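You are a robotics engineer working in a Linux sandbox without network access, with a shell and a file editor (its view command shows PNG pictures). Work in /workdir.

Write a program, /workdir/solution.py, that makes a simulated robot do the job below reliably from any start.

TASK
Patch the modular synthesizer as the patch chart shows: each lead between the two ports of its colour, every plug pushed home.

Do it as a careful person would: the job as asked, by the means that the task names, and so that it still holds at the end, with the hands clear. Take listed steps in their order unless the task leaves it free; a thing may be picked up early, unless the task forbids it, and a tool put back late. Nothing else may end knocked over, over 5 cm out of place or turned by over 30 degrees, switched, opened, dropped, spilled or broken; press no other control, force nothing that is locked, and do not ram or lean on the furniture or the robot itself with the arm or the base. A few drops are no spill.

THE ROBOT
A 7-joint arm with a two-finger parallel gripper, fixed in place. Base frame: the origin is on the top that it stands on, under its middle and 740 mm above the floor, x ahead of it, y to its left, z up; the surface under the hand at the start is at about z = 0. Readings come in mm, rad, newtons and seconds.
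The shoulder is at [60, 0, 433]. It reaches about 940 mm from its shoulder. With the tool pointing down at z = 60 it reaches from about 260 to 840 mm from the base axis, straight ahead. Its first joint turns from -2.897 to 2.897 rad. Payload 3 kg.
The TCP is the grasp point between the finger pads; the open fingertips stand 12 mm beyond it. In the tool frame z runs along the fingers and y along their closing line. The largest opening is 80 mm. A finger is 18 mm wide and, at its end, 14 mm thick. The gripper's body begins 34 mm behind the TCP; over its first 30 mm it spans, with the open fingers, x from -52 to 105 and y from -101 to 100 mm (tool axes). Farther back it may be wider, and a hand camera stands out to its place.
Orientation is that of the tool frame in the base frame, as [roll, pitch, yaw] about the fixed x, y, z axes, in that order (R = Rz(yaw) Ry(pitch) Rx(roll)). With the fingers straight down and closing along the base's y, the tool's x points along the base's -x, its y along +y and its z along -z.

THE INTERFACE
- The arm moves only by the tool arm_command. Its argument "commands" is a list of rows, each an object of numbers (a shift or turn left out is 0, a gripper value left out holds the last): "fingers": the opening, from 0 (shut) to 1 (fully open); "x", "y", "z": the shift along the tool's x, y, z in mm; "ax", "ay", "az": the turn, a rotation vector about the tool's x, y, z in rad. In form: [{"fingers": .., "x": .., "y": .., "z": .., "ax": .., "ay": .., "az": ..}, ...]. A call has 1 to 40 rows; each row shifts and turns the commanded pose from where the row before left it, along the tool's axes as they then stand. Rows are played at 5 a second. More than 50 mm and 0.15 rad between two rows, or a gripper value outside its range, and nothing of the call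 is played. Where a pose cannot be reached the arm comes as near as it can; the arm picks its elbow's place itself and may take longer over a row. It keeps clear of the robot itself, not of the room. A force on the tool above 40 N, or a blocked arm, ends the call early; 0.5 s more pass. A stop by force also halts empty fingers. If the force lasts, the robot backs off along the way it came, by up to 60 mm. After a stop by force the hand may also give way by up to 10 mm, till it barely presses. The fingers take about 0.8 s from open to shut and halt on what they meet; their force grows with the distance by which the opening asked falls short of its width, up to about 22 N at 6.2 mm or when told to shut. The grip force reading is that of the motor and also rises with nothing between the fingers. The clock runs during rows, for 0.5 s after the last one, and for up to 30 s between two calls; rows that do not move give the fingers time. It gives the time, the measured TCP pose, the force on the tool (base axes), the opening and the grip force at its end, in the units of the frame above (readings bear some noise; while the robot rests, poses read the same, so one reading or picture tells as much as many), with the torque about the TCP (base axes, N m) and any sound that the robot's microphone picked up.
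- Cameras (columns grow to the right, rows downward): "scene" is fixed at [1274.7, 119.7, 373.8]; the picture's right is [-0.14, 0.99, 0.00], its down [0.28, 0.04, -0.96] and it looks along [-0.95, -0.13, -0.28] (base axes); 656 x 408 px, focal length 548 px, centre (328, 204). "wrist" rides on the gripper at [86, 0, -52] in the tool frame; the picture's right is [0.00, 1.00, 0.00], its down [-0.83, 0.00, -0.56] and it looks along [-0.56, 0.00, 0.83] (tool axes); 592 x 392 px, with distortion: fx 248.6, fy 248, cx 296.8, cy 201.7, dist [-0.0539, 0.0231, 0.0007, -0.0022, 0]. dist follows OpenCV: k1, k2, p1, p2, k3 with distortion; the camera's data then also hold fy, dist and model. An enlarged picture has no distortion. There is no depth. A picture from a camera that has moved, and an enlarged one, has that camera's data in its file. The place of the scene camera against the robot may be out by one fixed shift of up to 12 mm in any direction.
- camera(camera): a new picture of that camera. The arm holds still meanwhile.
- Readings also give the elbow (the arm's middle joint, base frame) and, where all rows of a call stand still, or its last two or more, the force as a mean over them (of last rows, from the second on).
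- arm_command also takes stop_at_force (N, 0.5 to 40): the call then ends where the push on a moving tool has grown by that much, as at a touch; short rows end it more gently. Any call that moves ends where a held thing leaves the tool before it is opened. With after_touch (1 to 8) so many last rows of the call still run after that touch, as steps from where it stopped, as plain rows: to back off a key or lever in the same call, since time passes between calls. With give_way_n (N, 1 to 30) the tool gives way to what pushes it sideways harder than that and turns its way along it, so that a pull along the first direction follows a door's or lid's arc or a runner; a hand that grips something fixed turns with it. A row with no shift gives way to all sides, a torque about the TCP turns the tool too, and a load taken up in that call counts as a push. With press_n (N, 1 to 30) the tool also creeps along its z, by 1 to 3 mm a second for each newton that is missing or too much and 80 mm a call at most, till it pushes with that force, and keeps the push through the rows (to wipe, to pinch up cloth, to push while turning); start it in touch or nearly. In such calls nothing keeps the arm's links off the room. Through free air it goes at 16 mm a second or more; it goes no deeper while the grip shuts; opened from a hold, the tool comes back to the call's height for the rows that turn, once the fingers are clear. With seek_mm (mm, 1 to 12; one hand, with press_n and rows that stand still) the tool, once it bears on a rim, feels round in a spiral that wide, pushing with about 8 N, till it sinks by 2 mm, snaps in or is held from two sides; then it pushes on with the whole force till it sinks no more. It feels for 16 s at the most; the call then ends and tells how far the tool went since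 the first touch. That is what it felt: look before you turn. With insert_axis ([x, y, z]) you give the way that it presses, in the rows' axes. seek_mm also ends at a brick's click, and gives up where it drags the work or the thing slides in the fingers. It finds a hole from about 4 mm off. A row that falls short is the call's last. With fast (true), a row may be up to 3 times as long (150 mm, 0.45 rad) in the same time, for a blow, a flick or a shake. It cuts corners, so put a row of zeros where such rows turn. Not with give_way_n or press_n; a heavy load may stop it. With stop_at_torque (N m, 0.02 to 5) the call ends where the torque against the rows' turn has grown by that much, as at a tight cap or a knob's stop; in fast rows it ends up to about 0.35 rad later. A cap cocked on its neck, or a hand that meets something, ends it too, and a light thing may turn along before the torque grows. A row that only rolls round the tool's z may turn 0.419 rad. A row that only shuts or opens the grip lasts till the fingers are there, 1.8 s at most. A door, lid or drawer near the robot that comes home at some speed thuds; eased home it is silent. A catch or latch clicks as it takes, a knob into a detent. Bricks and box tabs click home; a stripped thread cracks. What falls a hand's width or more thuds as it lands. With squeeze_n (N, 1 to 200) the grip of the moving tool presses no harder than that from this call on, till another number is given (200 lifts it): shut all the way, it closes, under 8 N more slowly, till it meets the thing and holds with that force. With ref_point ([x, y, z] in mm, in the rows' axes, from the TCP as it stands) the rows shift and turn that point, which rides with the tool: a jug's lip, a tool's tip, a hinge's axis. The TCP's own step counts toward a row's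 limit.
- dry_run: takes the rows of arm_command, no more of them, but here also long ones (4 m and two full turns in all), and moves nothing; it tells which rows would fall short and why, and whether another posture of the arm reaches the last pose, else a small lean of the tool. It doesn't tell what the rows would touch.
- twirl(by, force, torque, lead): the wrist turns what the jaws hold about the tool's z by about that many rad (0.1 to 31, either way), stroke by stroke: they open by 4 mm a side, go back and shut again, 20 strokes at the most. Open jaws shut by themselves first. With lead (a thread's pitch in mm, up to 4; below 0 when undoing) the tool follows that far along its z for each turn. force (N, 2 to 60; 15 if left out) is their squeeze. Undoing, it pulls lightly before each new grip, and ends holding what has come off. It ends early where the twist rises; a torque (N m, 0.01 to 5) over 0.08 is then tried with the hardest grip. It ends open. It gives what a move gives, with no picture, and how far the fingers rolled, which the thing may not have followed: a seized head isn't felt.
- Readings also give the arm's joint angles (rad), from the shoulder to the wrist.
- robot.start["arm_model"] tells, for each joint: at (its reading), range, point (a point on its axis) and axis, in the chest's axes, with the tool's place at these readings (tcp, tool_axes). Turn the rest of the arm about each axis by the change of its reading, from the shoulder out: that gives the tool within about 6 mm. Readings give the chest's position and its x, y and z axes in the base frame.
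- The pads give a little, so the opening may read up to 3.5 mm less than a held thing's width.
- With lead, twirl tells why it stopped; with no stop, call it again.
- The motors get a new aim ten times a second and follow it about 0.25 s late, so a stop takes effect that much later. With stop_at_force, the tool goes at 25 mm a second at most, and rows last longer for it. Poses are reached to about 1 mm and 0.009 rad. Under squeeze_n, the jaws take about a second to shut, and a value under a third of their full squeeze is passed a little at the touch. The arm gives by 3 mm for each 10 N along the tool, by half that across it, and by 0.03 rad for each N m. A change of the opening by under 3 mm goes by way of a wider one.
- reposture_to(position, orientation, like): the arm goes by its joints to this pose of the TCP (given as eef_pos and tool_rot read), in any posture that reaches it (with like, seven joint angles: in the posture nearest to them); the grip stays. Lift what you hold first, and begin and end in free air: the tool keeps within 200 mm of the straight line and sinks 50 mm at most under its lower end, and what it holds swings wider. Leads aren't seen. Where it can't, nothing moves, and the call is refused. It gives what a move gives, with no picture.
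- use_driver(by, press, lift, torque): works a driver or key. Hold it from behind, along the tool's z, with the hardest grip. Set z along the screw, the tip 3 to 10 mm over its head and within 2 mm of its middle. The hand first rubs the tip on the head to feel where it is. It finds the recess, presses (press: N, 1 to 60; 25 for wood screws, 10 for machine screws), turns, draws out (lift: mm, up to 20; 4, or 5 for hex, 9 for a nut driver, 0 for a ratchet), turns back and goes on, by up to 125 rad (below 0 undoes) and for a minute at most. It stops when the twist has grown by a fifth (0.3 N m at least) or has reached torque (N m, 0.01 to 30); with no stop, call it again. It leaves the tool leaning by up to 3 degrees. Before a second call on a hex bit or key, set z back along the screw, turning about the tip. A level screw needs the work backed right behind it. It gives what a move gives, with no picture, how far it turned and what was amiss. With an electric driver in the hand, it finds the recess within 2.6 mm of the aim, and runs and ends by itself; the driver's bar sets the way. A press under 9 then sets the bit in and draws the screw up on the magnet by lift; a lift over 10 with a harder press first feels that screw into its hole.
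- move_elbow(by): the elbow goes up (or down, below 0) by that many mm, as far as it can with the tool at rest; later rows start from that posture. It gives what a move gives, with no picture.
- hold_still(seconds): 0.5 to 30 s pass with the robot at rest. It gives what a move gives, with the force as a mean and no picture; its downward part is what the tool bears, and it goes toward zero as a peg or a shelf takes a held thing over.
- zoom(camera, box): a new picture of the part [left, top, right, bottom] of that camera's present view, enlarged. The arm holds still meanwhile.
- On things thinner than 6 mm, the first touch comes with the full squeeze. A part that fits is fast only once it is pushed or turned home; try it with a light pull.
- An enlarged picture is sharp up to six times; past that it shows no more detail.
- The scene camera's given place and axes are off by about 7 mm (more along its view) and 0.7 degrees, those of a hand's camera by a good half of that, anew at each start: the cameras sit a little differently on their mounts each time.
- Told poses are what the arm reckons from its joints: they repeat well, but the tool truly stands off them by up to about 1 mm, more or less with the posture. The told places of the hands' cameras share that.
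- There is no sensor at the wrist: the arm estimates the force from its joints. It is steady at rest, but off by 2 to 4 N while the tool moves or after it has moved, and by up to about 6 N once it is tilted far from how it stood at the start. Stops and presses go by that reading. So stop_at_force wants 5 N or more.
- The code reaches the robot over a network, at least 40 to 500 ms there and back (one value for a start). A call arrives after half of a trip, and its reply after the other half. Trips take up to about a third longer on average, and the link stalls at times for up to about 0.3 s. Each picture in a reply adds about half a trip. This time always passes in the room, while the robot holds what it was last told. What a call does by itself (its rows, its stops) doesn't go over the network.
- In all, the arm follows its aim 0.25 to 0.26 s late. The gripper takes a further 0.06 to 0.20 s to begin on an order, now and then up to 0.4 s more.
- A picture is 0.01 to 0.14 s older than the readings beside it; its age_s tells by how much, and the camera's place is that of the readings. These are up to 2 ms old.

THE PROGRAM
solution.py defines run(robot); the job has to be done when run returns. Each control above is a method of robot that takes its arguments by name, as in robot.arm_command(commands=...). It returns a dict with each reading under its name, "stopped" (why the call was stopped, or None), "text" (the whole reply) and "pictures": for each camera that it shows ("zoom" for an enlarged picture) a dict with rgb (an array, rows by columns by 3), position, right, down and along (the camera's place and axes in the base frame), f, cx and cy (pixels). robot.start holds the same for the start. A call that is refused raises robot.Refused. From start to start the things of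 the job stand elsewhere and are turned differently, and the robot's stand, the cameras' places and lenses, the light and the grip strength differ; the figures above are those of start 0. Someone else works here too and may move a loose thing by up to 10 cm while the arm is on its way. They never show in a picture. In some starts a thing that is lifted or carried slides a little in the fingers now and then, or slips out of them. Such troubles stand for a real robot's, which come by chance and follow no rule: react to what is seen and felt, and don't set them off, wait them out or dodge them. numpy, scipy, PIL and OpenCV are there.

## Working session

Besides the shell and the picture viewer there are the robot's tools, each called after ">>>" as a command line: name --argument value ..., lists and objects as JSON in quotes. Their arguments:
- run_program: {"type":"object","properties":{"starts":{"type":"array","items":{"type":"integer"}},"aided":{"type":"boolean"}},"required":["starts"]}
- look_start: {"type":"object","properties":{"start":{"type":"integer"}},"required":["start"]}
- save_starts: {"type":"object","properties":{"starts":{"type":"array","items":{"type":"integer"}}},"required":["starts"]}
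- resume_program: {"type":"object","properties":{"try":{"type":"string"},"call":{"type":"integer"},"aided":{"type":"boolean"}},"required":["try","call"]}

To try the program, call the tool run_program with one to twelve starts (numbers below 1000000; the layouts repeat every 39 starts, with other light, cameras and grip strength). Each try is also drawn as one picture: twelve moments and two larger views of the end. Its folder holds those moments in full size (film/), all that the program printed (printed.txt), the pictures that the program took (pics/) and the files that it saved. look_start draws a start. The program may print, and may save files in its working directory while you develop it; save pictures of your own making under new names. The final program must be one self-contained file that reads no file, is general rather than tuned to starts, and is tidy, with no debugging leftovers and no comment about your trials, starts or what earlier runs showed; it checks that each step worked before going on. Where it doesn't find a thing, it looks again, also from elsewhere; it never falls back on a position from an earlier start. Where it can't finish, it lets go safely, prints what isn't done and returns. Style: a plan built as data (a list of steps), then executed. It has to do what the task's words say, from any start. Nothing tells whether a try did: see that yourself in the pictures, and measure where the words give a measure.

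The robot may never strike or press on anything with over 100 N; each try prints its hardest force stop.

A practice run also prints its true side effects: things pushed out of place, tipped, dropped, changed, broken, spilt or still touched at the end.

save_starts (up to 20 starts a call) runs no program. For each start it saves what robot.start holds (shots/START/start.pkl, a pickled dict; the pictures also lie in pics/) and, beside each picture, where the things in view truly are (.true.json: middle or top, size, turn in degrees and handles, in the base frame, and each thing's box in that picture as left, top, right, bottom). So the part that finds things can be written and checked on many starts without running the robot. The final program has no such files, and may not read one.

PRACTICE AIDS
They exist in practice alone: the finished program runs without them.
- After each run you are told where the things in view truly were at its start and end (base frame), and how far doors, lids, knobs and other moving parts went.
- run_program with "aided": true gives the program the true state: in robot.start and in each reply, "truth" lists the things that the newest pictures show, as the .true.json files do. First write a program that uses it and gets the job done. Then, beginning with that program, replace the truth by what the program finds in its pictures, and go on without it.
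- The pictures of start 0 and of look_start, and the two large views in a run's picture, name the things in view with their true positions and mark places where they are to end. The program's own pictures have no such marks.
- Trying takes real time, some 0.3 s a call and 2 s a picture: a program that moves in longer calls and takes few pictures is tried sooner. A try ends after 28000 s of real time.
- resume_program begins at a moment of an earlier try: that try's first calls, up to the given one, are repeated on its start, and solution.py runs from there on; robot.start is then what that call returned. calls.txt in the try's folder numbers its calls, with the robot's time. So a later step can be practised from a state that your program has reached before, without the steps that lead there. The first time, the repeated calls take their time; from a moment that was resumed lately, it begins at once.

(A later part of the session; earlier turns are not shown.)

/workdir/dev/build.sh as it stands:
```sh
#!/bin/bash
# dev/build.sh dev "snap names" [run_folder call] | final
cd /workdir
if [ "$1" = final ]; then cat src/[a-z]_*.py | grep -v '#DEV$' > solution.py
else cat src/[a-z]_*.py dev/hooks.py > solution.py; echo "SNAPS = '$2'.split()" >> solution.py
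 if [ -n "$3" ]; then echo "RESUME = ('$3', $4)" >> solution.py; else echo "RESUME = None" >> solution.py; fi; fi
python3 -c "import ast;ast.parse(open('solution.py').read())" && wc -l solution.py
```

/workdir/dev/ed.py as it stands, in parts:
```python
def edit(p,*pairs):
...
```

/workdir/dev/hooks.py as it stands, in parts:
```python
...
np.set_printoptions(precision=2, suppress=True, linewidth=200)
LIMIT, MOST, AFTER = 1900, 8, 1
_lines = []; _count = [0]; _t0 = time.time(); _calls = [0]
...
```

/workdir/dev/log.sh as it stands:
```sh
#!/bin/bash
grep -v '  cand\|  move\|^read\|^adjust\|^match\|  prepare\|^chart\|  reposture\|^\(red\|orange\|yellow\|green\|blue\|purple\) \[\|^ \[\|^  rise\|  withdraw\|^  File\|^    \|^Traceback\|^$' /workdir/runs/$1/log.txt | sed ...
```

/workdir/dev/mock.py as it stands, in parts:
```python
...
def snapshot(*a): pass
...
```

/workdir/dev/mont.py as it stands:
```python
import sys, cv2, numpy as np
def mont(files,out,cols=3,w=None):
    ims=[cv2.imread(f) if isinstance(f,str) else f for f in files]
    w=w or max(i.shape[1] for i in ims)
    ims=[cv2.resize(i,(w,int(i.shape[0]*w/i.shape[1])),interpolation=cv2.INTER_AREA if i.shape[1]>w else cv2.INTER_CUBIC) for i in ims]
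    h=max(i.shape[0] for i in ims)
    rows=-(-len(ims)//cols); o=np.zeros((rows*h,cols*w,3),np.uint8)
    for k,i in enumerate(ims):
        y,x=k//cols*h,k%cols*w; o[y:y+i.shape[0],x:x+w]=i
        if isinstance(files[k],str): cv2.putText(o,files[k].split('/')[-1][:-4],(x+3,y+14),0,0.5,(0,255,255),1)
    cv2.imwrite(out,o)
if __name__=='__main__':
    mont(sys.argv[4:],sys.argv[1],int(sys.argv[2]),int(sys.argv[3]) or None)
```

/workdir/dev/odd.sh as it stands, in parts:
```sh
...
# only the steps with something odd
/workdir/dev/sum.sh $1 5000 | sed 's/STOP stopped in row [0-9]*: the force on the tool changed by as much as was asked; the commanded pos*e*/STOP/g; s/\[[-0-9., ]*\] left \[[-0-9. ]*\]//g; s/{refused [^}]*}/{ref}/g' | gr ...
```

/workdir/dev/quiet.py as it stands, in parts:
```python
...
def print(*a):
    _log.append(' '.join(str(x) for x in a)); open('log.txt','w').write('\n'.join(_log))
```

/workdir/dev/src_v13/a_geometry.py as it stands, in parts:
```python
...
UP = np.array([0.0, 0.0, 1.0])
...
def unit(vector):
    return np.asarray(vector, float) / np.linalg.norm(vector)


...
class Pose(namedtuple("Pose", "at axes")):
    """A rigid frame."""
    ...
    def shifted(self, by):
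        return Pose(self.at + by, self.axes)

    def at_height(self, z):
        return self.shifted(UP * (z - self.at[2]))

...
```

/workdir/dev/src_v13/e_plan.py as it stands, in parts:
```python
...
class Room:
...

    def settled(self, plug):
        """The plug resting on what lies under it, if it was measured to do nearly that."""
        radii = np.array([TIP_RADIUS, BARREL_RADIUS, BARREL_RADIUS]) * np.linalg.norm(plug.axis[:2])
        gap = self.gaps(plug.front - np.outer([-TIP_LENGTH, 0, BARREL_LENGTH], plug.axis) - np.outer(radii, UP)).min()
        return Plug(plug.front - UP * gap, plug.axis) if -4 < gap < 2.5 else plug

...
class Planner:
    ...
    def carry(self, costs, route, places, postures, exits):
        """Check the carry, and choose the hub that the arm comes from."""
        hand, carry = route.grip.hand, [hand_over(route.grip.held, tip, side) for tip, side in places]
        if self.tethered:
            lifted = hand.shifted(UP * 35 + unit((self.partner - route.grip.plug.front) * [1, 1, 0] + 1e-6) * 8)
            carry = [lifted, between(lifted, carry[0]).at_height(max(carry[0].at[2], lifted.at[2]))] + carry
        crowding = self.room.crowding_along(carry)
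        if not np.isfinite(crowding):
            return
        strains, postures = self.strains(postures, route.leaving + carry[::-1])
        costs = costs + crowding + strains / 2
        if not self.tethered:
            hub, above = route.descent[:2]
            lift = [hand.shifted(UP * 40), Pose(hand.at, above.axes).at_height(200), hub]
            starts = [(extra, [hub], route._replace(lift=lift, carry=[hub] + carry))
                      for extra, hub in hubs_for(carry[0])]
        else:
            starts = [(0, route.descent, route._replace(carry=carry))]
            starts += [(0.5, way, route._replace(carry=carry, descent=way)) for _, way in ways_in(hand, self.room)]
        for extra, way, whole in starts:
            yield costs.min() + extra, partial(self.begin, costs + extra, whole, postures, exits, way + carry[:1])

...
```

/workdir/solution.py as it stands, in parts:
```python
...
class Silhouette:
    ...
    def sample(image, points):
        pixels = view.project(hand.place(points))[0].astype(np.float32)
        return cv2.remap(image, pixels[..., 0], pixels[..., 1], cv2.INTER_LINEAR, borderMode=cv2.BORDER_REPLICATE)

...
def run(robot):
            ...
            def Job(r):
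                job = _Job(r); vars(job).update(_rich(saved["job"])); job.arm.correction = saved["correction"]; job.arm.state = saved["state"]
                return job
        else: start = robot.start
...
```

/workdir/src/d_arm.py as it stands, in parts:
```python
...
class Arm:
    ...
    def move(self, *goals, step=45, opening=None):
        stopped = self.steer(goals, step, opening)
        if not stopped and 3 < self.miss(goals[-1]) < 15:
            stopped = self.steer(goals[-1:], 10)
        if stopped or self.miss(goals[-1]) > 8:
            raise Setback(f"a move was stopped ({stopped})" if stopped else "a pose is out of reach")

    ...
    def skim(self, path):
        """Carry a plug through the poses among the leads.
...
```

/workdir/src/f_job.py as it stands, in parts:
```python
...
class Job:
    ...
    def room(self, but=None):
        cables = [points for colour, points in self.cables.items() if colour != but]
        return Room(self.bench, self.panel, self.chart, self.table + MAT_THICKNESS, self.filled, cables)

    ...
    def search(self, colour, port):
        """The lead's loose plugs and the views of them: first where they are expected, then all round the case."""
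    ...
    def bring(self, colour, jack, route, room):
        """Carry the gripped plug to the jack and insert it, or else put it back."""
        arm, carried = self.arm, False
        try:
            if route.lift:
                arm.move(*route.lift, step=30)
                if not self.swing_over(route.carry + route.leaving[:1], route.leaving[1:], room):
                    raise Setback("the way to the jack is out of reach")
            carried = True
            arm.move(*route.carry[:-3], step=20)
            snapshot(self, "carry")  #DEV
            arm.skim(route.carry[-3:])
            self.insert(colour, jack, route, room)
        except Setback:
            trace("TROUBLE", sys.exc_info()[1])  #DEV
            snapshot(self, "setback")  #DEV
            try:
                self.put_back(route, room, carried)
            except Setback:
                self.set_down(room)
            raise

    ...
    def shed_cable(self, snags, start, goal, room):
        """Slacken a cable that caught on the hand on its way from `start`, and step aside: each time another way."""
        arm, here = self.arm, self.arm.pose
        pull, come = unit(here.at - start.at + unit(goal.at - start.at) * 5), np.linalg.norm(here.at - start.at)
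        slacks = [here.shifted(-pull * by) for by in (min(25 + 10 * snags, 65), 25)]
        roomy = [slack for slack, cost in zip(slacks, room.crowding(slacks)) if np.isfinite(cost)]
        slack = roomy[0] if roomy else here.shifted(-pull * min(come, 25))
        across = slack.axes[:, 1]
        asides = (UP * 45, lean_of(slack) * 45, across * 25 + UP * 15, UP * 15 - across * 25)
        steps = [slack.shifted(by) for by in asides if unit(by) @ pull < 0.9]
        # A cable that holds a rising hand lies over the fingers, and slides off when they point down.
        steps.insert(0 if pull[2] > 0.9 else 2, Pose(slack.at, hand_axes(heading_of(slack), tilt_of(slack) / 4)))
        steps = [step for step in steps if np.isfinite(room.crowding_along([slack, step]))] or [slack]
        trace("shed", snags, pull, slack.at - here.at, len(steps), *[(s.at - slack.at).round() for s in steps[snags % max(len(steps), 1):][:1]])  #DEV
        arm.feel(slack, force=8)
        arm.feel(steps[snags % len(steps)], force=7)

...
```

```bash
cd /workdir; grep -v "^  cand\|^  rise\|^  prepare" runs/038_start331/log.txt | sed 's/STOP stopped in row/STOP/; s/the force on the tool changed by as much as was asked; the commanded po[se]*//; s/stopped in row 3: it sank and bears again, or is held from two sides; the commanded pose is now the measured one/SANK/' | cut -c1-190 | head -100; python3 dev/mont.py view/m.png 2 800 $(ls runs/038_start331/s0*.png | head -6)
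```

```text
STOP 3: the held thing left the tool; the commanded pose is now the measured one [409.9  70.2 103.7] left [ 102.6  -178.34  141.3 ] [2.0, -1.1, 2.6]
PUTBACK the plug slipped out of the fingers
set_down 7.802
snap 1 setback
  withdraw 0 inf
  move [403.  65. 172.] 4 miss 0.1 F 3 [-1.04  0.24  0.96  2.86  2.39  0.69 -0.07] dq 0.03
  withdraw 0 inf
STOP 2:  [396.2  59.5 187.8] left [-0.07 -0.49 51.8 ] [1.7, -0.2, -1.4]
snap 2 snag
shed 0 [-0.37 -0.29  0.89] [  9.17   7.13 -22.14] 5 [ 0.  0. 45.]
  move [405.  67. 166.] 2 miss 1.0 F 5 [-1.05  0.29  0.95  2.85  2.41  0.67 -0.12] dq 0.05
STOP 3:  [404.6  67.2 191.7] left [ 0.77 -0.57 18.96] [0.8, -1.7, -2.9]
  withdraw 1 inf
STOP 2:  [404.2  66.  193.3] left [-6.46 -4.4  66.33] [-0.2, -0.3, -4.3]
snap 3 snag
shed 1 [-0.3  -0.37  0.88] [ 10.66  13.11 -30.65] 5 [-35. -28.   0.]
  move [415.  79. 163.] 2 miss 2.1 F 4 [-0.99  0.34  0.94  2.81  2.47  0.65 -0.17] dq 0.07
  move [380.  51. 163.] 3 miss 0.7 F 4 [-1.1   0.25  0.95  2.91  2.36  0.7  -0.12] dq 0.01
  withdraw 2 inf
  move [372.  45. 231.] 4 miss 0.4 F 3 [-2.02  0.58  1.8   2.94  2.39  0.27 -0.26] dq 1.17
  withdraw 2 inf
  reposture [-2.15  0.19  2.09  2.42  0.91  0.63 -1.76] [ 0.12  0.05 -0.11  0.01 -0.07 -0.04  0.04] None [ 0.58  0.33 -0.67]
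  reposture [-2.27  0.71  2.37  2.79 -0.57  0.99 -3.25] [ 0.1   0.06 -0.1  -0.01 -0.09  0.05  0.07] None [ 0.4   0.25 -0.7 ]
entangled False
snap 4 done
STEP plug_in red 1F 1222.5 call 438
  reposture [-2.6   0.97  1.87  2.74 -0.13  1.19  1.3 ] [ 0.   -0.01 -0.   -0.    0.01 -0.01 -0.01] None [ 0.12  0.55 -0.3 ]
  move [348. -88. 172.] 4 miss 0.7 F 3 [-2.1   0.89  1.15  2.7  -0.29  0.81  1.07] dq 0.01
  move [ 441. -144.  186.] 3 miss 0.9 F 3 [-1.89  1.11  1.11  2.28 -0.17  1.09  1.07] dq 0.01
  move [535. -90. 172.] 3 miss 1.2 F 2 [-1.57  1.09  1.09  2.21 -0.21  0.85  1.23] dq 0.01
  move [ 628. -147.  186.] 3 miss 0.8 F 4 [-1.38  1.3   1.07  1.69 -0.1   1.19  1.18] dq 0.01
  move [ 597. -132.  350.] 4 miss 0.6 F 4 [-1.61  0.92  1.35  1.96 -0.08  1.18  1.37] dq 0.02
follow 0.848
rises orange 0.1 0.1
rises yellow None 0.1
rises green 0.2 -0.0
rises blue -0.1 -0.2
rises purple -0.1 0.2
route slant 54 skew 0 lean 130 cost 14.2 grip 0.5 n 286 via [ 103. -180.   74.] [ 15. -26.  28.]
  reposture [-1.36  0.3   1.07  2.12  0.42  1.22  0.2 ] [ 0.04 -0.02 -0.05 -0.    0.02  0.01 -0.02] None [-0.33  0.36 -0.16]
  reposture [-0.89 -0.15  0.68  2.47  0.91  1.08 -0.98] [ 0.02  0.01 -0.01 -0.   -0.01 -0.    0.  ] None [ 0.57  0.26 -0.5 ]
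  reposture [-0.42 -0.38  0.43  2.76  1.44  0.87 -2.15] [ 0.03  0.01 -0.03 -0.01 -0.01 -0.02 -0.  ] None [ 0.55  0.23 -0.1 ]
  move [413.  62. 154.] 7 miss 0.8 F 4 [-0.45  0.26  0.35  2.75  1.83  0.75 -2.95] dq 0.04
pick red [-73.21  -6.99  15.05] [ 0.01 -0.03 -1.  ] refit [ 0.09  0.04 -0.88] [1.   1.   0.85 0.96] held [13.69  0.   15.5 ]
  move [422.  79. 117.] 2 miss 1.0 F 5 [-0.45  0.44  0.36  2.67  1.98  0.76 -3.19] dq 0.02
  move [428.  90.  92.] 6 miss 0.6 F 5 [-0.41  0.54  0.35  2.61  2.03  0.75 -3.25] dq 0.01
grip 10.0 [0.18 0.14 0.19]
  move [471.  84. 350.] 11 miss 1.6 F 22 [-0.4  -0.37  0.41  2.76  1.43  0.86 -2.15] dq 0.02
HEARD ['heard: thud']
  move [ 518. -104.  350.] 7 miss 2.1 F 2 [-0.83 -0.14  0.61  2.44  0.13  0.83 -1.  ] dq 0.06
  move [ 518. -104.  165.] 13 miss 2.2 F 4 [-0.84  0.41  0.41  2.47  1.75  0.7  -2.82] dq 0.07
  move [418.  78. 116.] 14 miss 1.2 F 5 [-0.64  0.48  0.53  2.74  2.48  0.79 -3.4 ] dq 0.01
held [ 0.52 -0.05  0.66] 0.716 0.664
  move [418.  78.  98.] 2 miss 0.8 F 3 [-0.62  0.55  0.49  2.71  2.45  0.82 -3.43] dq 0.01
  move [418.  78.  94.] 1 miss 0.6 F 4 [-0.63  0.58  0.5   2.7   2.46  0.81 -3.45] dq 0.02
press 11 4.5 stopped in row 3: the force on the tool passed its limit at 40 N (the readings are from after the stop); the commanded pose is now the measured one [] 10.2 [1.9, -1.2, 2.7]
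seek [  2.01   0.62 -17.63] False bias [ 0.19 -0.54  0.  ]
held [0.62 0.07 0.74] 1.146 0.668
stands [  1.93   0.56 -17.73] [-0.01 -0.01 -1.  ]
  move [420.  78. 100.] 4 miss 1.5 F 3 [-0.54  0.52  0.44  2.71  2.47  0.83 -3.39] dq 0.08
TROUBLE the red plug didn't find its jack
snap 5 setback
  move [ 518. -104.  245.] 22 miss 0.6 F 3 [-0.72  0.13  0.3   2.57  1.66  0.78 -2.58] dq 0.08
  move [ 518. -104.  350.] 7 miss 1.5 F 1 [-0.81 -0.15  0.58  2.44  0.11  0.82 -0.98] dq 0.08
  move [471.  84. 350.] 7 miss 0.8 F 4 [-0.33 -0.36  0.34  2.76  1.42  0.83 -2.15] dq 0.01
  move [428.  89. 200.] 8 miss 1.1 F 3 [-0.3   0.09  0.38  2.73  1.4   0.66 -2.16] dq 0.03
  move [428.  89.  96.] 6 miss 1.0 F 3 [-0.37  0.52  0.31  2.62  2.02  0.77 -3.21] dq 0.01
SETBACK the red plug didn't find its jack
snap 6 setback
  withdraw 0 1.179
  move [411.  58. 225.] 9 miss 0.6 F 2 [-0.37 -0.05  0.33  2.8   1.29  0.77 -2.12] dq 0.03
HEARD ['heard: thud']
  move [471.  84. 350.] 5 miss 0.7 F 4 [-0.34 -0.36  0.35  2.76  1.42  0.84 -2.15] dq 0.02
STEP plug_in red 1F 1343.9 call 477
  reposture [-0.11 -0.06 -0.01  2.4   0.77  1.03  0.99] [-0.12  0.    0.11 -0.01  0.01  0.01 -0.  ] None [-0.23 -0.91  0.4 ]
  move [529.  41. 238.] 3 miss 0.8 F 3 [-0.1   0.19  0.02  2.41  0.93  0.84  0.76] dq 0.11
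  move [450. -14. 248.] 3 miss 1.3 F 3 [-0.24  0.08 -0.09  2.57  0.95  1.08  0.54] dq 0.01
  move [372.  43. 238.] 3 miss 0.6 F 3 [-0.13 -0.19  0.03  2.89  1.02  0.79  0.63] dq 0.02
  move [393.  38. 350.] 3 miss 1.3 F 2 [-0.19 -0.47  0.02  2.8   0.75  1.07  0.95] dq 0.01
follow 0.162
SETBACK the synthesizer doesn't show where it stood
snap 7 setback
STEP plug_in red 1F 1360.0 call 487
  move [393.  38. 350.] 1 miss 0.6 F 2 [-0.19 -0.47  0.02  2.81  0.76  1.07  0.94] dq 0.01
  move [372.  43. 238.] 3 miss 0.6 F 3 [-0.11 -0.19  0.02  2.89  1.    0.79  0.64] dq 0.01
  move [450. -14. 248.] 3 miss 1.3 F 4 [-0.22  0.08 -0.11  2.57  0.95  1.08  0.53] dq 0.01
  move [529.  41. 238.] 3 miss 2.5 F 3 [-0.08  0.19 -0.    2.41  0.93  0.85  0.76] dq 0.02
  move [529.  41. 350.] 3 miss 1.5 F 2 [-0.08 -0.06 -0.02  2.4   0.77  1.03  0.99] dq 0.01
follow 0.16
SETBACK the synthesizer doesn't show where it stood
snap 8 setback
STEP plug_in red 1F 1372.9 call 497
  move [529.  41. 350.] 1 miss 0.7 F 3 [-0.09 -0.06 -0.03  2.4   0.78  1.02  0.99] dq 0.01
  move [529.  41. 238.] 3 miss 0.8 F 3 [-0.07  0.18 -0.01  2.41  0.94  0.85  0.76] dq 0.00
  move [450. -14. 248.] 3 miss 0.9 F 3 [-0.22  0.08 -0.11  2.56  0.95  1.08  0.53] dq 0.01
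  move [372.  43. 238.] 3 miss 0.7 F 2 [-0.1  -0.19  0.01  2.89  1.01  0.79  0.63] dq 0.01
  move [393.  38. 350.] 3 miss 0.7 F 4 [-0.17 -0.47  0.    2.81  0.74  1.06  0.96] dq 0.01
follow 0.161
SETBACK the synthesizer doesn't show where it stood
snap 9 setback
```

View /workdir/view/m.png

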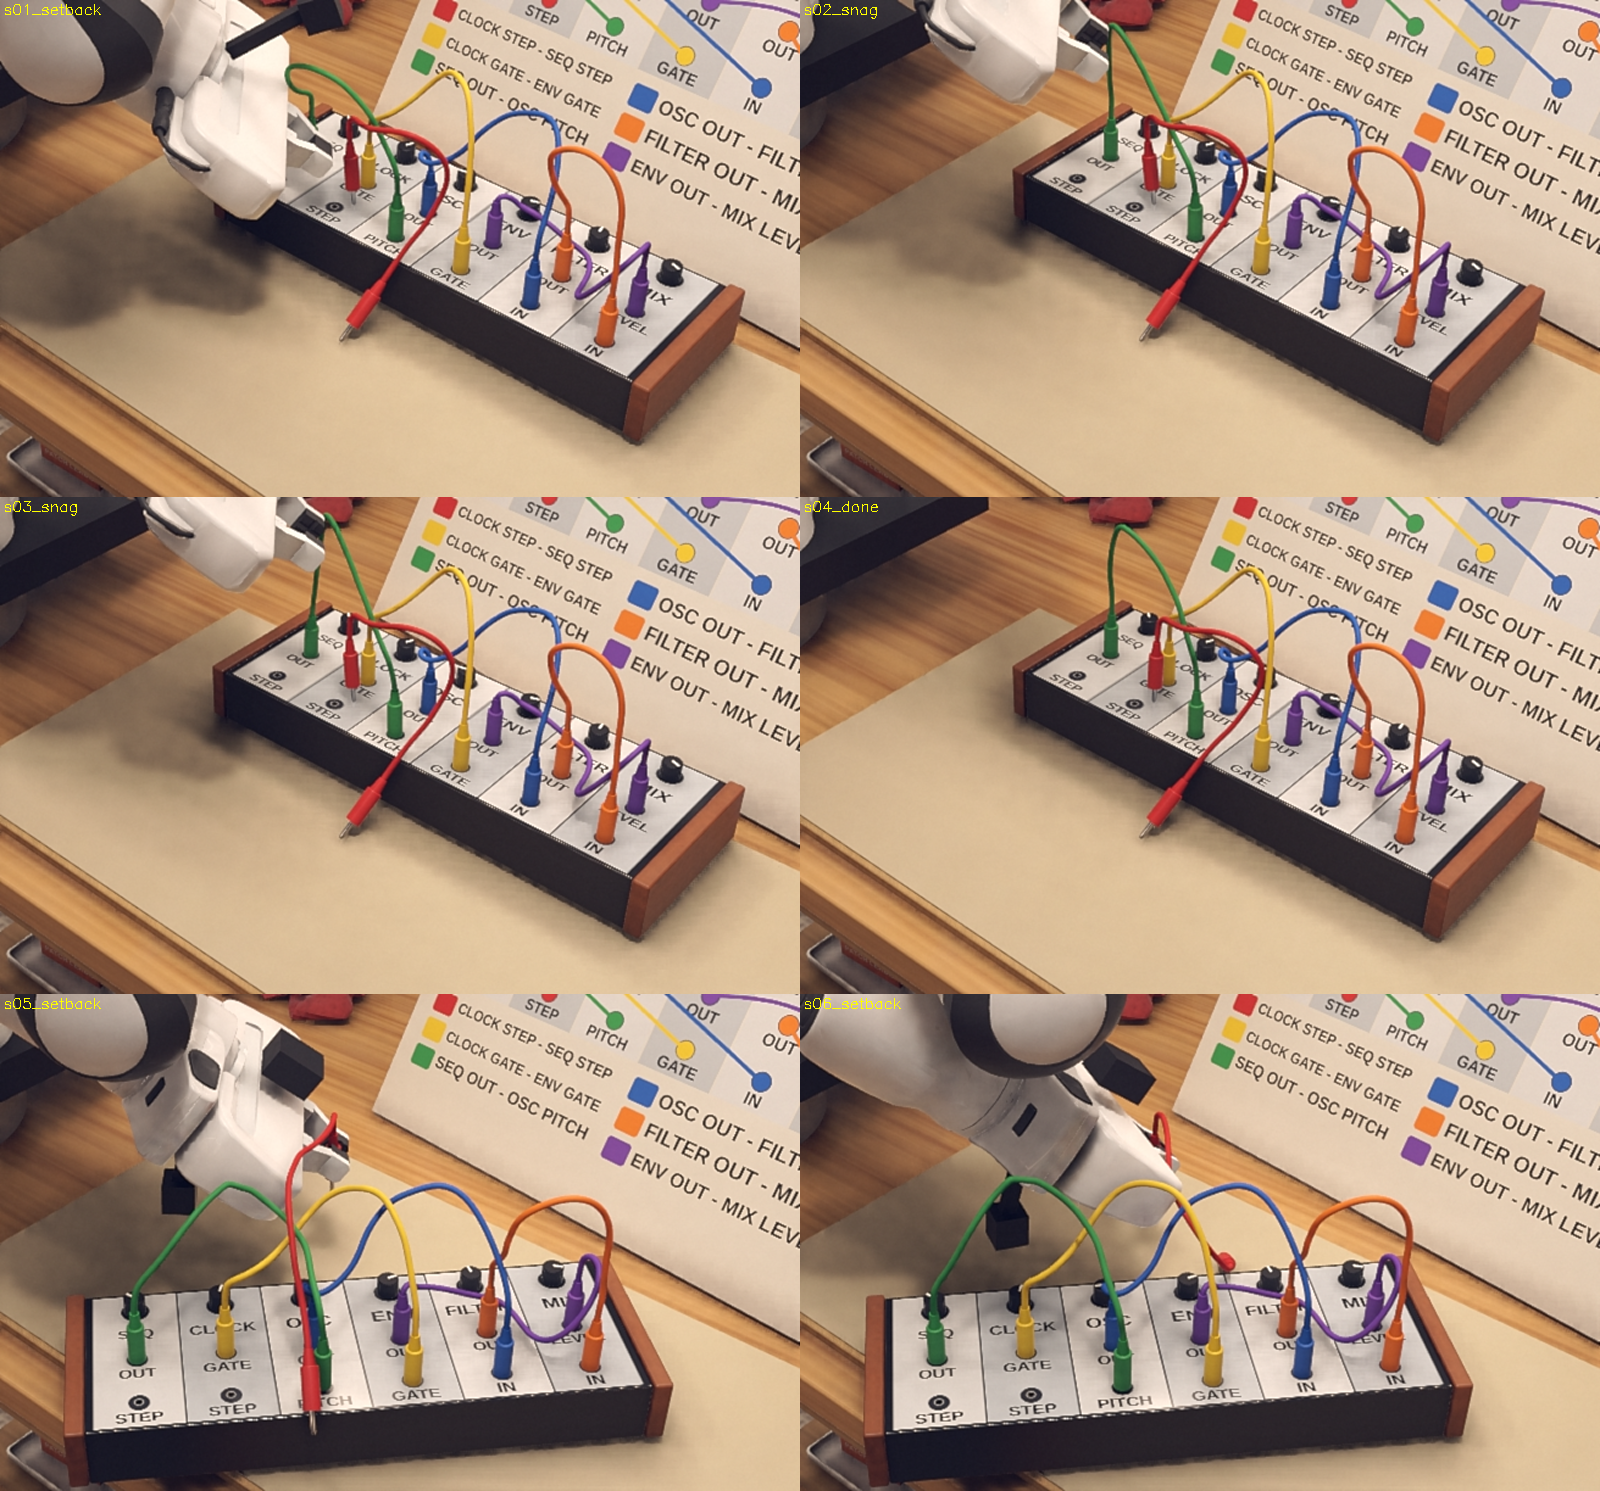

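```bash
cd /workdir && grep -H "^pick" runs/03[2456]*/log.txt | python3 -c "
import sys,re
n=0;hi=[]
for l in sys.stdin:
    v=[float(x) for x in re.search(r'\[([^\]]*)\]',l).group(1).split()]; n+=1
    a=[float(x) for x in re.findall(r'\[([^\]]*)\]',l)[1].split()]
    if v[2]-17*a[2]>-14: hi.append((l.split('/')[1],l.split()[1],[round(x) for x in v],a))
print(n); [print(h) for h in hi]"; grep -c "HEARD.*thud" runs/03[456]*/log.txt | grep -v ":0"
cat > /tmp/e3.py <<'E'
exec(open('dev/ed.py').read())
edit('src/e_plan.py',
('''    def settled(self, plug):''','''    def among_leads(self, hand):
        """Whether a hand is over the panel, where it may be under the arch of a patched lead."""
        return bool(self.jacks) and hand.at[2] > self.panel.at[2]

    def settled(self, plug):'''),
('''            lift = [hand.shifted(UP * 40), Pose(hand.at, above.axes).at_height(200), hub]
''','''            lift = [hand.shifted(UP * 40), Pose(hand.at, above.axes).at_height(200), hub]
            if self.room.among_leads(hand):
                lift, costs = route.descent[-2::-1], costs + 8
'''))
edit('src/f_job.py',
('''        arm, carried = self.arm, False
        try:
            if route.lift:
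                arm.move(*route.lift, step=30)
''','''        arm, carried, wary = self.arm, False, room.among_leads(route.grip.hand)
        try:
            if route.lift:
                if wary:
                    arm.skim(route.lift)
                else:
                    arm.move(*route.lift, step=30)
'''),
('''            carried = True
            arm.move(*route.carry[:-3], step=20)
            snapshot(self, "carry")  #DEV
            arm.skim(route.carry[-3:])
''','''            carried = True
            if wary and not route.lift:
                arm.skim(route.carry)
            else:
                arm.move(*route.carry[:-3], step=20)
                arm.skim(route.carry[-3:])
'''),
('''if unit(by) @ pull < 0.9]''','''if unit(by) @ pull < 0.85]'''),
('''0 if pull[2] > 0.9 else 2''','''0 if pull[2] > 0.85 else 2'''))
E
python3 /tmp/e3.py && dev/build.sh final && python3 dev/lint.py
```

```text
612
('032_start136', 'purple', [138, 19, 1], [0.0, 0.0, -1.0])
('032_start136', 'purple', [138, 19, 1], [0.0, 0.0, -1.0])
('032_start136', 'orange', [82, 19, 3], [0.0, 0.0, -1.0])
('032_start136', 'orange', [82, 19, 2], [0.0, 0.0, -1.0])
('032_start136', 'orange', [82, 19, 5], [0.0, 0.0, -1.0])
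('032_start136', 'orange', [82, 19, 5], [0.0, 0.0, -1.0])
('032_start136', 'orange', [82, 19, 2], [0.0, 0.0, -1.0])
('032_start166', 'orange', [82, 19, 0], [0.0, 0.0, -1.0])
('034_start31', 'blue', [82, -19, 5], [0.0, 0.0, -1.0])
('034_start31', 'blue', [82, -19, 6], [0.0, 0.0, -1.0])
('035_start36', 'orange', [82, 19, 0], [0.0, 0.0, -1.0])
('036_start331', 'purple', [28, 19, 2], [0.0, 0.0, -1.0])
('036_start331', 'purple', [28, 19, 2], [0.0, 0.0, -1.0])
('036_start331', 'orange', [82, 19, 6], [0.0, 0.0, -1.0])
('036_start331', 'orange', [82, 19, 2], [0.0, 0.0, -1.0])
('036_start331', 'orange', [82, 19, 2], [0.0, 0.0, -1.0])
('036_start331', 'orange', [82, 19, 2], [0.0, 0.0, -1.0])
('036_start331', 'orange', [138, -19, 9], [0.0, 0.0, -1.0])
('036_start331', 'orange', [138, -19, 6], [0.0, 0.0, -1.0])
('036_start331', 'orange', [138, -19, 7], [0.0, 0.0, -1.0])
('036_start331', 'blue', [82, -19, 1], [0.0, 0.0, -1.0])
('036_start350', 'orange', [82, 19, 4], [0.0, 0.0, -1.0])
('036_start350', 'orange', [82, 19, 5], [0.0, 0.0, -1.0])
('036_start350', 'orange', [82, 19, 4], [0.0, 0.0, -1.0])
('036_start350', 'orange', [82, 19, 2], [0.0, 0.0, -1.0])
runs/034_start199/log.txt:1
runs/035_start283/log.txt:1
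runs/036_start316/log.txt:1
runs/036_start331/log.txt:1
1963 solution.py
unused global run
unused method Job survey
unused method Job plug_in
unused method Job inspect
undefined set()
longest 120 lines 1963
```

```bash
cd /workdir && dev/build.sh dev "done setback snag pinch" && cat dev/tail331.py >> solution.py && echo 'MODE = "all"' >> solution.py && sed -i 's/^LIMIT, MOST, AFTER = 1900, 8, 1/LIMIT, MOST, AFTER = 1450, 3, 1/' solution.py
```

```text
2074 solution.py
```

>>> resume_program --try "036_start331" --call 421 --aided true

```text
start 331: the program ran to its end; ended at 1411 s after 84 calls; force stops 0; side effects: none; picture: runs/039_start331/film.png
truly, at the start (base frame, mm): red patch lead middle [546.0, -69.0, 14.0]; red plug middle [525.0, 13.0, 17.0], turned -1.0 degrees; red plug middle [569.0, 12.0, 17.0], turned -1.0 degrees; yellow patch lead middle [282.0, -65.0, 14.0]; yellow plug middle [261.0, 16.0, 17.0], turned -1.0 degrees; yellow plug middle [305.0, 16.0, 17.0], turned -1.0 degrees; green patch lead middle [634.0, -70.0, 14.0]; green plug middle [613.0, 11.0, 17.0], turned -1.0 degrees; green plug middle [657.0, 11.0, 17.0], turned -1.0 degrees; blue patch lead middle [370.0, -66.0, 14.0]; blue plug middle [349.0, 15.0, 17.0], turned -1.0 degrees; blue plug middle [393.0, 14.0, 17.0], turned -1.0 degrees; orange patch lead middle [722.0, -71.0, 14.0]; orange plug middle [701.0, 10.0, 17.0], turned -1.0 degrees; orange plug middle [745.0, 9.0, 17.0], turned -1.0 degrees; purple patch lead middle [458.0, -67.0, 14.0]
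truly, at the end (base frame, mm): red patch lead middle [392.0, 70.0, 145.0]; red plug middle [422.0, 80.0, 68.0], turned 32.0 degrees; red plug middle [367.0, 81.0, 68.0], turned 179.0 degrees; yellow patch lead middle [485.0, 106.0, 140.0]; yellow plug middle [532.0, 79.0, 68.0], turned 156.0 degrees; yellow plug middle [422.0, 118.0, 68.0], turned 26.0 degrees; green patch lead middle [412.0, 85.0, 135.0]; green plug middle [367.0, 119.0, 68.0], turned -12.0 degrees; green plug middle [477.0, 80.0, 68.0], turned 6.0 degrees; blue patch lead middle [537.0, 113.0, 130.0]; blue plug middle [587.0, 78.0, 68.0], turned 151.0 degrees; blue plug middle [477.0, 118.0, 68.0], turned 14.0 degrees; orange patch lead middle [612.0, 84.0, 145.0]; orange plug middle [587.0, 116.0, 68.0], turned 23.0 degrees; orange plug middle [642.0, 77.0, 68.0], turned -5.0 degrees; purple patch lead middle [604.0, 109.0, 88.0]
```

```bash
cd /workdir; cp -r src dev/src_v14; grep -v "^  cand\|^  rise\|^  prepare\|^  move\|^  repos\|^rises" runs/039_start331/log.txt | sed 's/STOP stopped in row/STOP/; s/the force on the tool changed by as much as was asked; the commanded po[se]*//; s/stopped in row 3: it sank and bears again, or is held from two sides; the commanded pose is now the measured one/SANK/' | cut -c1-170 | head -50; python3 dev/mont.py view/m.png 3 540 $(ls runs/039_start331/s0*.png | head -6)
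```

```text
STOP 3: the held thing left the tool; the commanded pose is now the measured one [409.9  70.2 103.7] left [ 102.6  -178.34  141.3 ] [2.0, -1.1, 2.6]
PUTBACK the plug slipped out of the fingers
set_down 7.802
snap 1 setback
  withdraw 0 inf
  withdraw 0 inf
STOP 2:  [396.3  59.3 187.9] left [-0.36 -0.38 52.01] [0.8, 0.1, -1.5]
snap 2 snag
shed 0 [-0.36 -0.29  0.89] [  8.94   7.31 -22.17] 4 [0. 0. 0.]
  withdraw 1 inf
  withdraw 1 inf
entangled False
snap 3 done
STEP plug_in red 1F 1216.4 call 435
follow 0.823
route slant 54 skew -0 lean 130 cost 22.6 grip 0.4 n 777 via [ 103. -180.   74.] [ 15. -26.  28.]
pick red [-73.35  -8.32  15.04] [ 0.01  0.02 -1.  ] refit [-0.    0.11 -0.82] [1.   1.   0.96 1.  ] held [13.69  0.   15.5 ]
grip 10.2 [ 0.78  0.83 -0.7 ]
held [-0.1  -0.07  0.52] 1.862 0.655
press 11 4.5 SANK ['the tool went since the first touch: [0.0, 0.0, -6.0]', 'heard: snap'] 10.2 [0.0, -1.6, 4.8]
seek [0.87 0.59 0.58] True bias [ 0.19 -0.54  0.  ]
  withdraw 0 3.922
snap 4 done
STEP plug_in red 0F 1318.0 call 464
follow 0.815
route slant 54 skew 0 lean -170 cost 3.1 grip 0.8 n 84 via [ 15. -84.  50.] [  5. -30.  28.]
pick red [  35.98 -173.62  -40.22] [ 0.75 -0.6  -0.29] refit [-0.01  0.05 -0.72] [1. 1. 1. 1.] held [13.69  0.   15.5 ]
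grip 10.2 [0.67 0.69 0.22]
held [ 0.92 -1.08  0.48] 3.008 0.575
press 11 4.5 SANK ['the tool went since the first touch: [0.3, -0.6, -5.6]', 'heard: snap'] 10.0 [1.3, -3.2, 3.6]
seek [0.15 0.35 0.53] True bias [ 0.21 -0.5   0.  ]
  withdraw 0 0.918
snap 5 done
STEP inspect 1388.9 call 491
follow 0.835
left []
```

View /workdir/view/m.png

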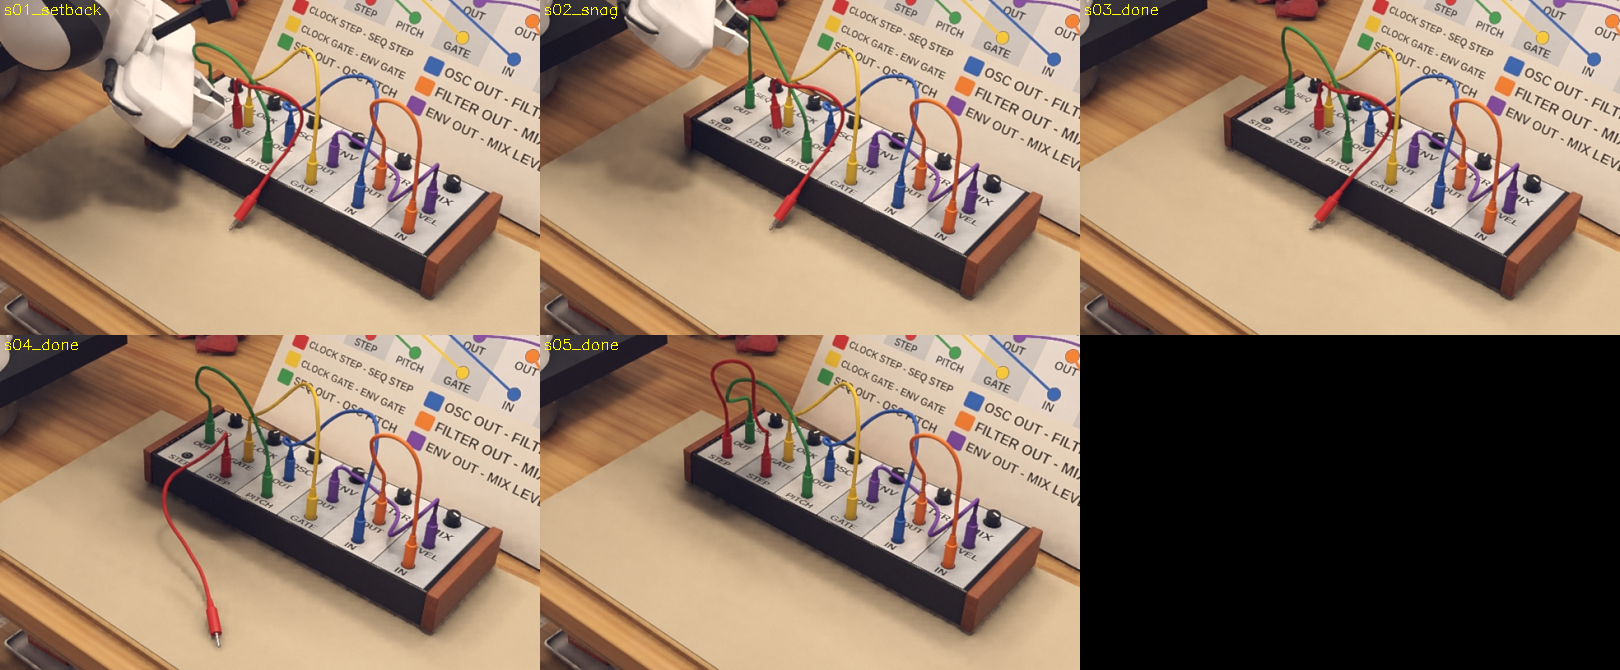

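```bash
cd /workdir && dev/build.sh dev "done setback snag pinch" && sed -i 's/^                return job$/                job.pushes[Port(4, 1)] = 2; return job/; s/^LIMIT, MOST, AFTER = 1900, 8, 1/LIMIT, MOST, AFTER = 520, 5, 1/' solution.py && grep -n "pushes\[Port" solution.py
```

```text
2074 solution.py
2067:                job.pushes[Port(4, 1)] = 2; return job
```

>>> resume_program --try "036_start350" --call 114 --aided true

```text
start 350: the program ran to its end; ended at 386 s after 46 calls; force stops 0; side effects: none; picture: runs/040_start350/film.png
truly, at the start (base frame, mm): red patch lead middle [406.0, -177.0, 14.0]; red plug middle [363.0, -249.0, 17.0], turned 134.0 degrees; red plug middle [332.0, -217.0, 17.0], turned 134.0 degrees; yellow patch lead middle [589.0, -367.0, 14.0]; yellow plug middle [546.0, -438.0, 17.0], turned 134.0 degrees; yellow plug middle [516.0, -407.0, 17.0], turned 134.0 degrees; green patch lead middle [344.0, -114.0, 14.0]; green plug middle [301.0, -186.0, 17.0], turned 134.0 degrees; green plug middle [271.0, -154.0, 17.0], turned 134.0 degrees; blue patch lead middle [528.0, -303.0, 14.0]; blue plug middle [485.0, -375.0, 17.0], turned 134.0 degrees; blue plug middle [454.0, -344.0, 17.0], turned 134.0 degrees; orange patch lead middle [282.0, -51.0, 14.0]; orange plug middle [240.0, -123.0, 17.0], turned 134.0 degrees; orange plug middle [209.0, -91.0, 17.0], turned 134.0 degrees; purple patch lead middle [466.0, -240.0, 14.0]
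truly, at the end (base frame, mm): red patch lead middle [417.0, -206.0, 14.0]; red plug middle [348.0, -242.0, 17.0], turned 99.0 degrees; red plug middle [334.0, -221.0, 17.0], turned 112.0 degrees; yellow patch lead middle [589.0, -367.0, 14.0]; yellow plug middle [546.0, -438.0, 16.0], turned 134.0 degrees; yellow plug middle [516.0, -407.0, 16.0], turned 134.0 degrees; green patch lead middle [344.0, -114.0, 14.0]; green plug middle [301.0, -186.0, 16.0], turned 135.0 degrees; green plug middle [271.0, -154.0, 17.0], turned 134.0 degrees; blue patch lead middle [528.0, -303.0, 14.0]; blue plug middle [485.0, -375.0, 16.0], turned 134.0 degrees; blue plug middle [455.0, -344.0, 16.0], turned 134.0 degrees; orange patch lead middle [249.0, -219.0, 97.0]; orange plug middle [246.0, -278.0, 68.0], turned 177.0 degrees; orange plug middle [314.0, -185.0, 23.0], turned 120.0 degrees; purple patch lead middle [252.0, -255.0, 91.0]
plug_in: something kept the orange plug from going home
```

```bash
cd /workdir; grep -v "^  cand\|^  rise\|^  prepare\|^  move\|^  repos" runs/040_start350/log.txt | sed 's/STOP stopped in row/STOP/; s/the force on the tool changed by as much as was asked; the commanded po[se]*//; s/stopped in row 3: it sank and bears again, or is held from two sides; the commanded pose is now the measured one/SANK/' | cut -c1-170 | head -30; python3 dev/mont.py view/m.png 3 540 $(ls runs/040_start350/s0*.png | head -3); dev/build.sh final; python3 dev/lint.py; grep -n "trace\|snapshot\|checkpoint\|DEV\|open(\|start [0-9]" solution.py
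```

```text
resumed from /workdir/runs/036_start350/state0114.pkl 0.0
STEP plug_in orange 4B 268.8 call 114
follow 0.904
rises red None inf
rises orange 4.4 inf
rises green None inf
rises purple 0.0 -0.2
shift orange [83.17 12.92 57.55] [  27.75 -175.    -30.  ] swing 0.0
pinch 2.4
snap 1 pinch
SETBACK something kept the orange plug from going home
snap 2 setback
  withdraw 0 0.593
STEP plug_in orange 4B 318.4 call 132
follow 0.932
rises red None inf
rises green None inf
rises purple -0.1 -0.1
route slant 43 skew -0 lean 20 cost 5.3 grip 2.6 n 75 via [ -19. -153.   74.] [ -4. -30.  28.]
pick orange [  12.73 -124.55  -40.63] [-0.06  0.98 -0.17] refit [-0.22 -0.16  0.37] [0.86 1.   1.   1.  ] held [ 6.15  0.   20.62]
grip 9.9 [-0.43 -0.23  0.41]
held [-0.6  0.  -0.6] 0.716 0.368
press 11 4.5 SANK ['the tool went since the first touch: [0.0, 0.2, -5.5]', 'heard: snap'] 9.8 [0.7, -1.0, 2.4]
seek [ 0.2  -0.15  1.34] True bias [ 0.18 -0.17  0.  ]
  withdraw 0 0.464
snap 3 done
Traceback (most recent call last):
  File "solution.py", line 2070, in run
    _run(Counting(robot, start))
    ~~~~^^^^^^^^^^^^^^^^^^^^^^^^
1963 solution.py
unused global run
unused method Job survey
unused method Job plug_in
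unused method Job inspect
undefined set()
longest 120 lines 1963
1328:        """Check the way from the hub, then the whole path forwards, as the joints don't quite retrace their track."""
```

View /workdir/view/m.png

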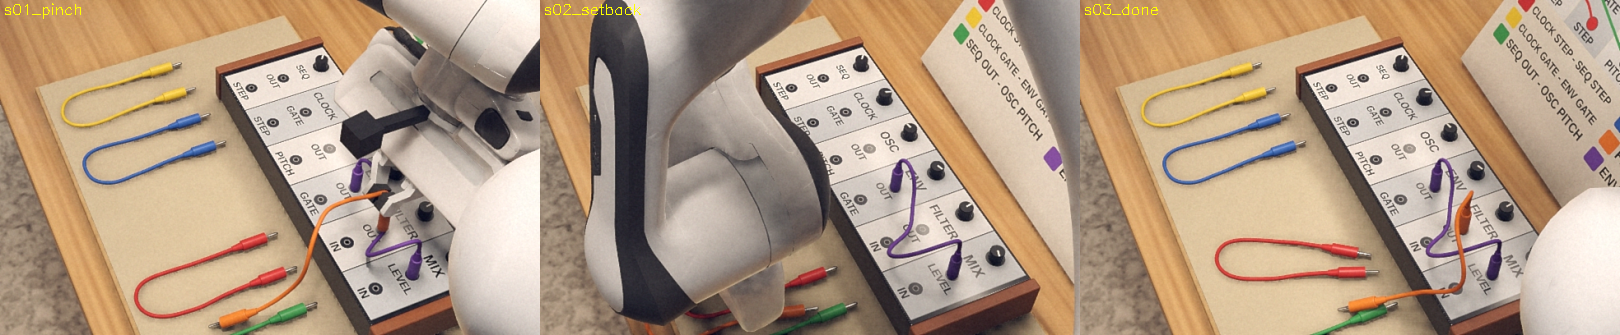

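```bash
cd /workdir; cp solution.py dev/final_v14.py; python3 -c "
import random; s=random.Random(20261224).sample(range(1000,999999),12); print(s); print([x%39 for x in s])"
```

```text
[121071, 412754, 898981, 796310, 518685, 632147, 542356, 290091, 33227, 329099, 900843, 714960]
[15, 17, 31, 8, 24, 35, 22, 9, 38, 17, 21, 12]
```

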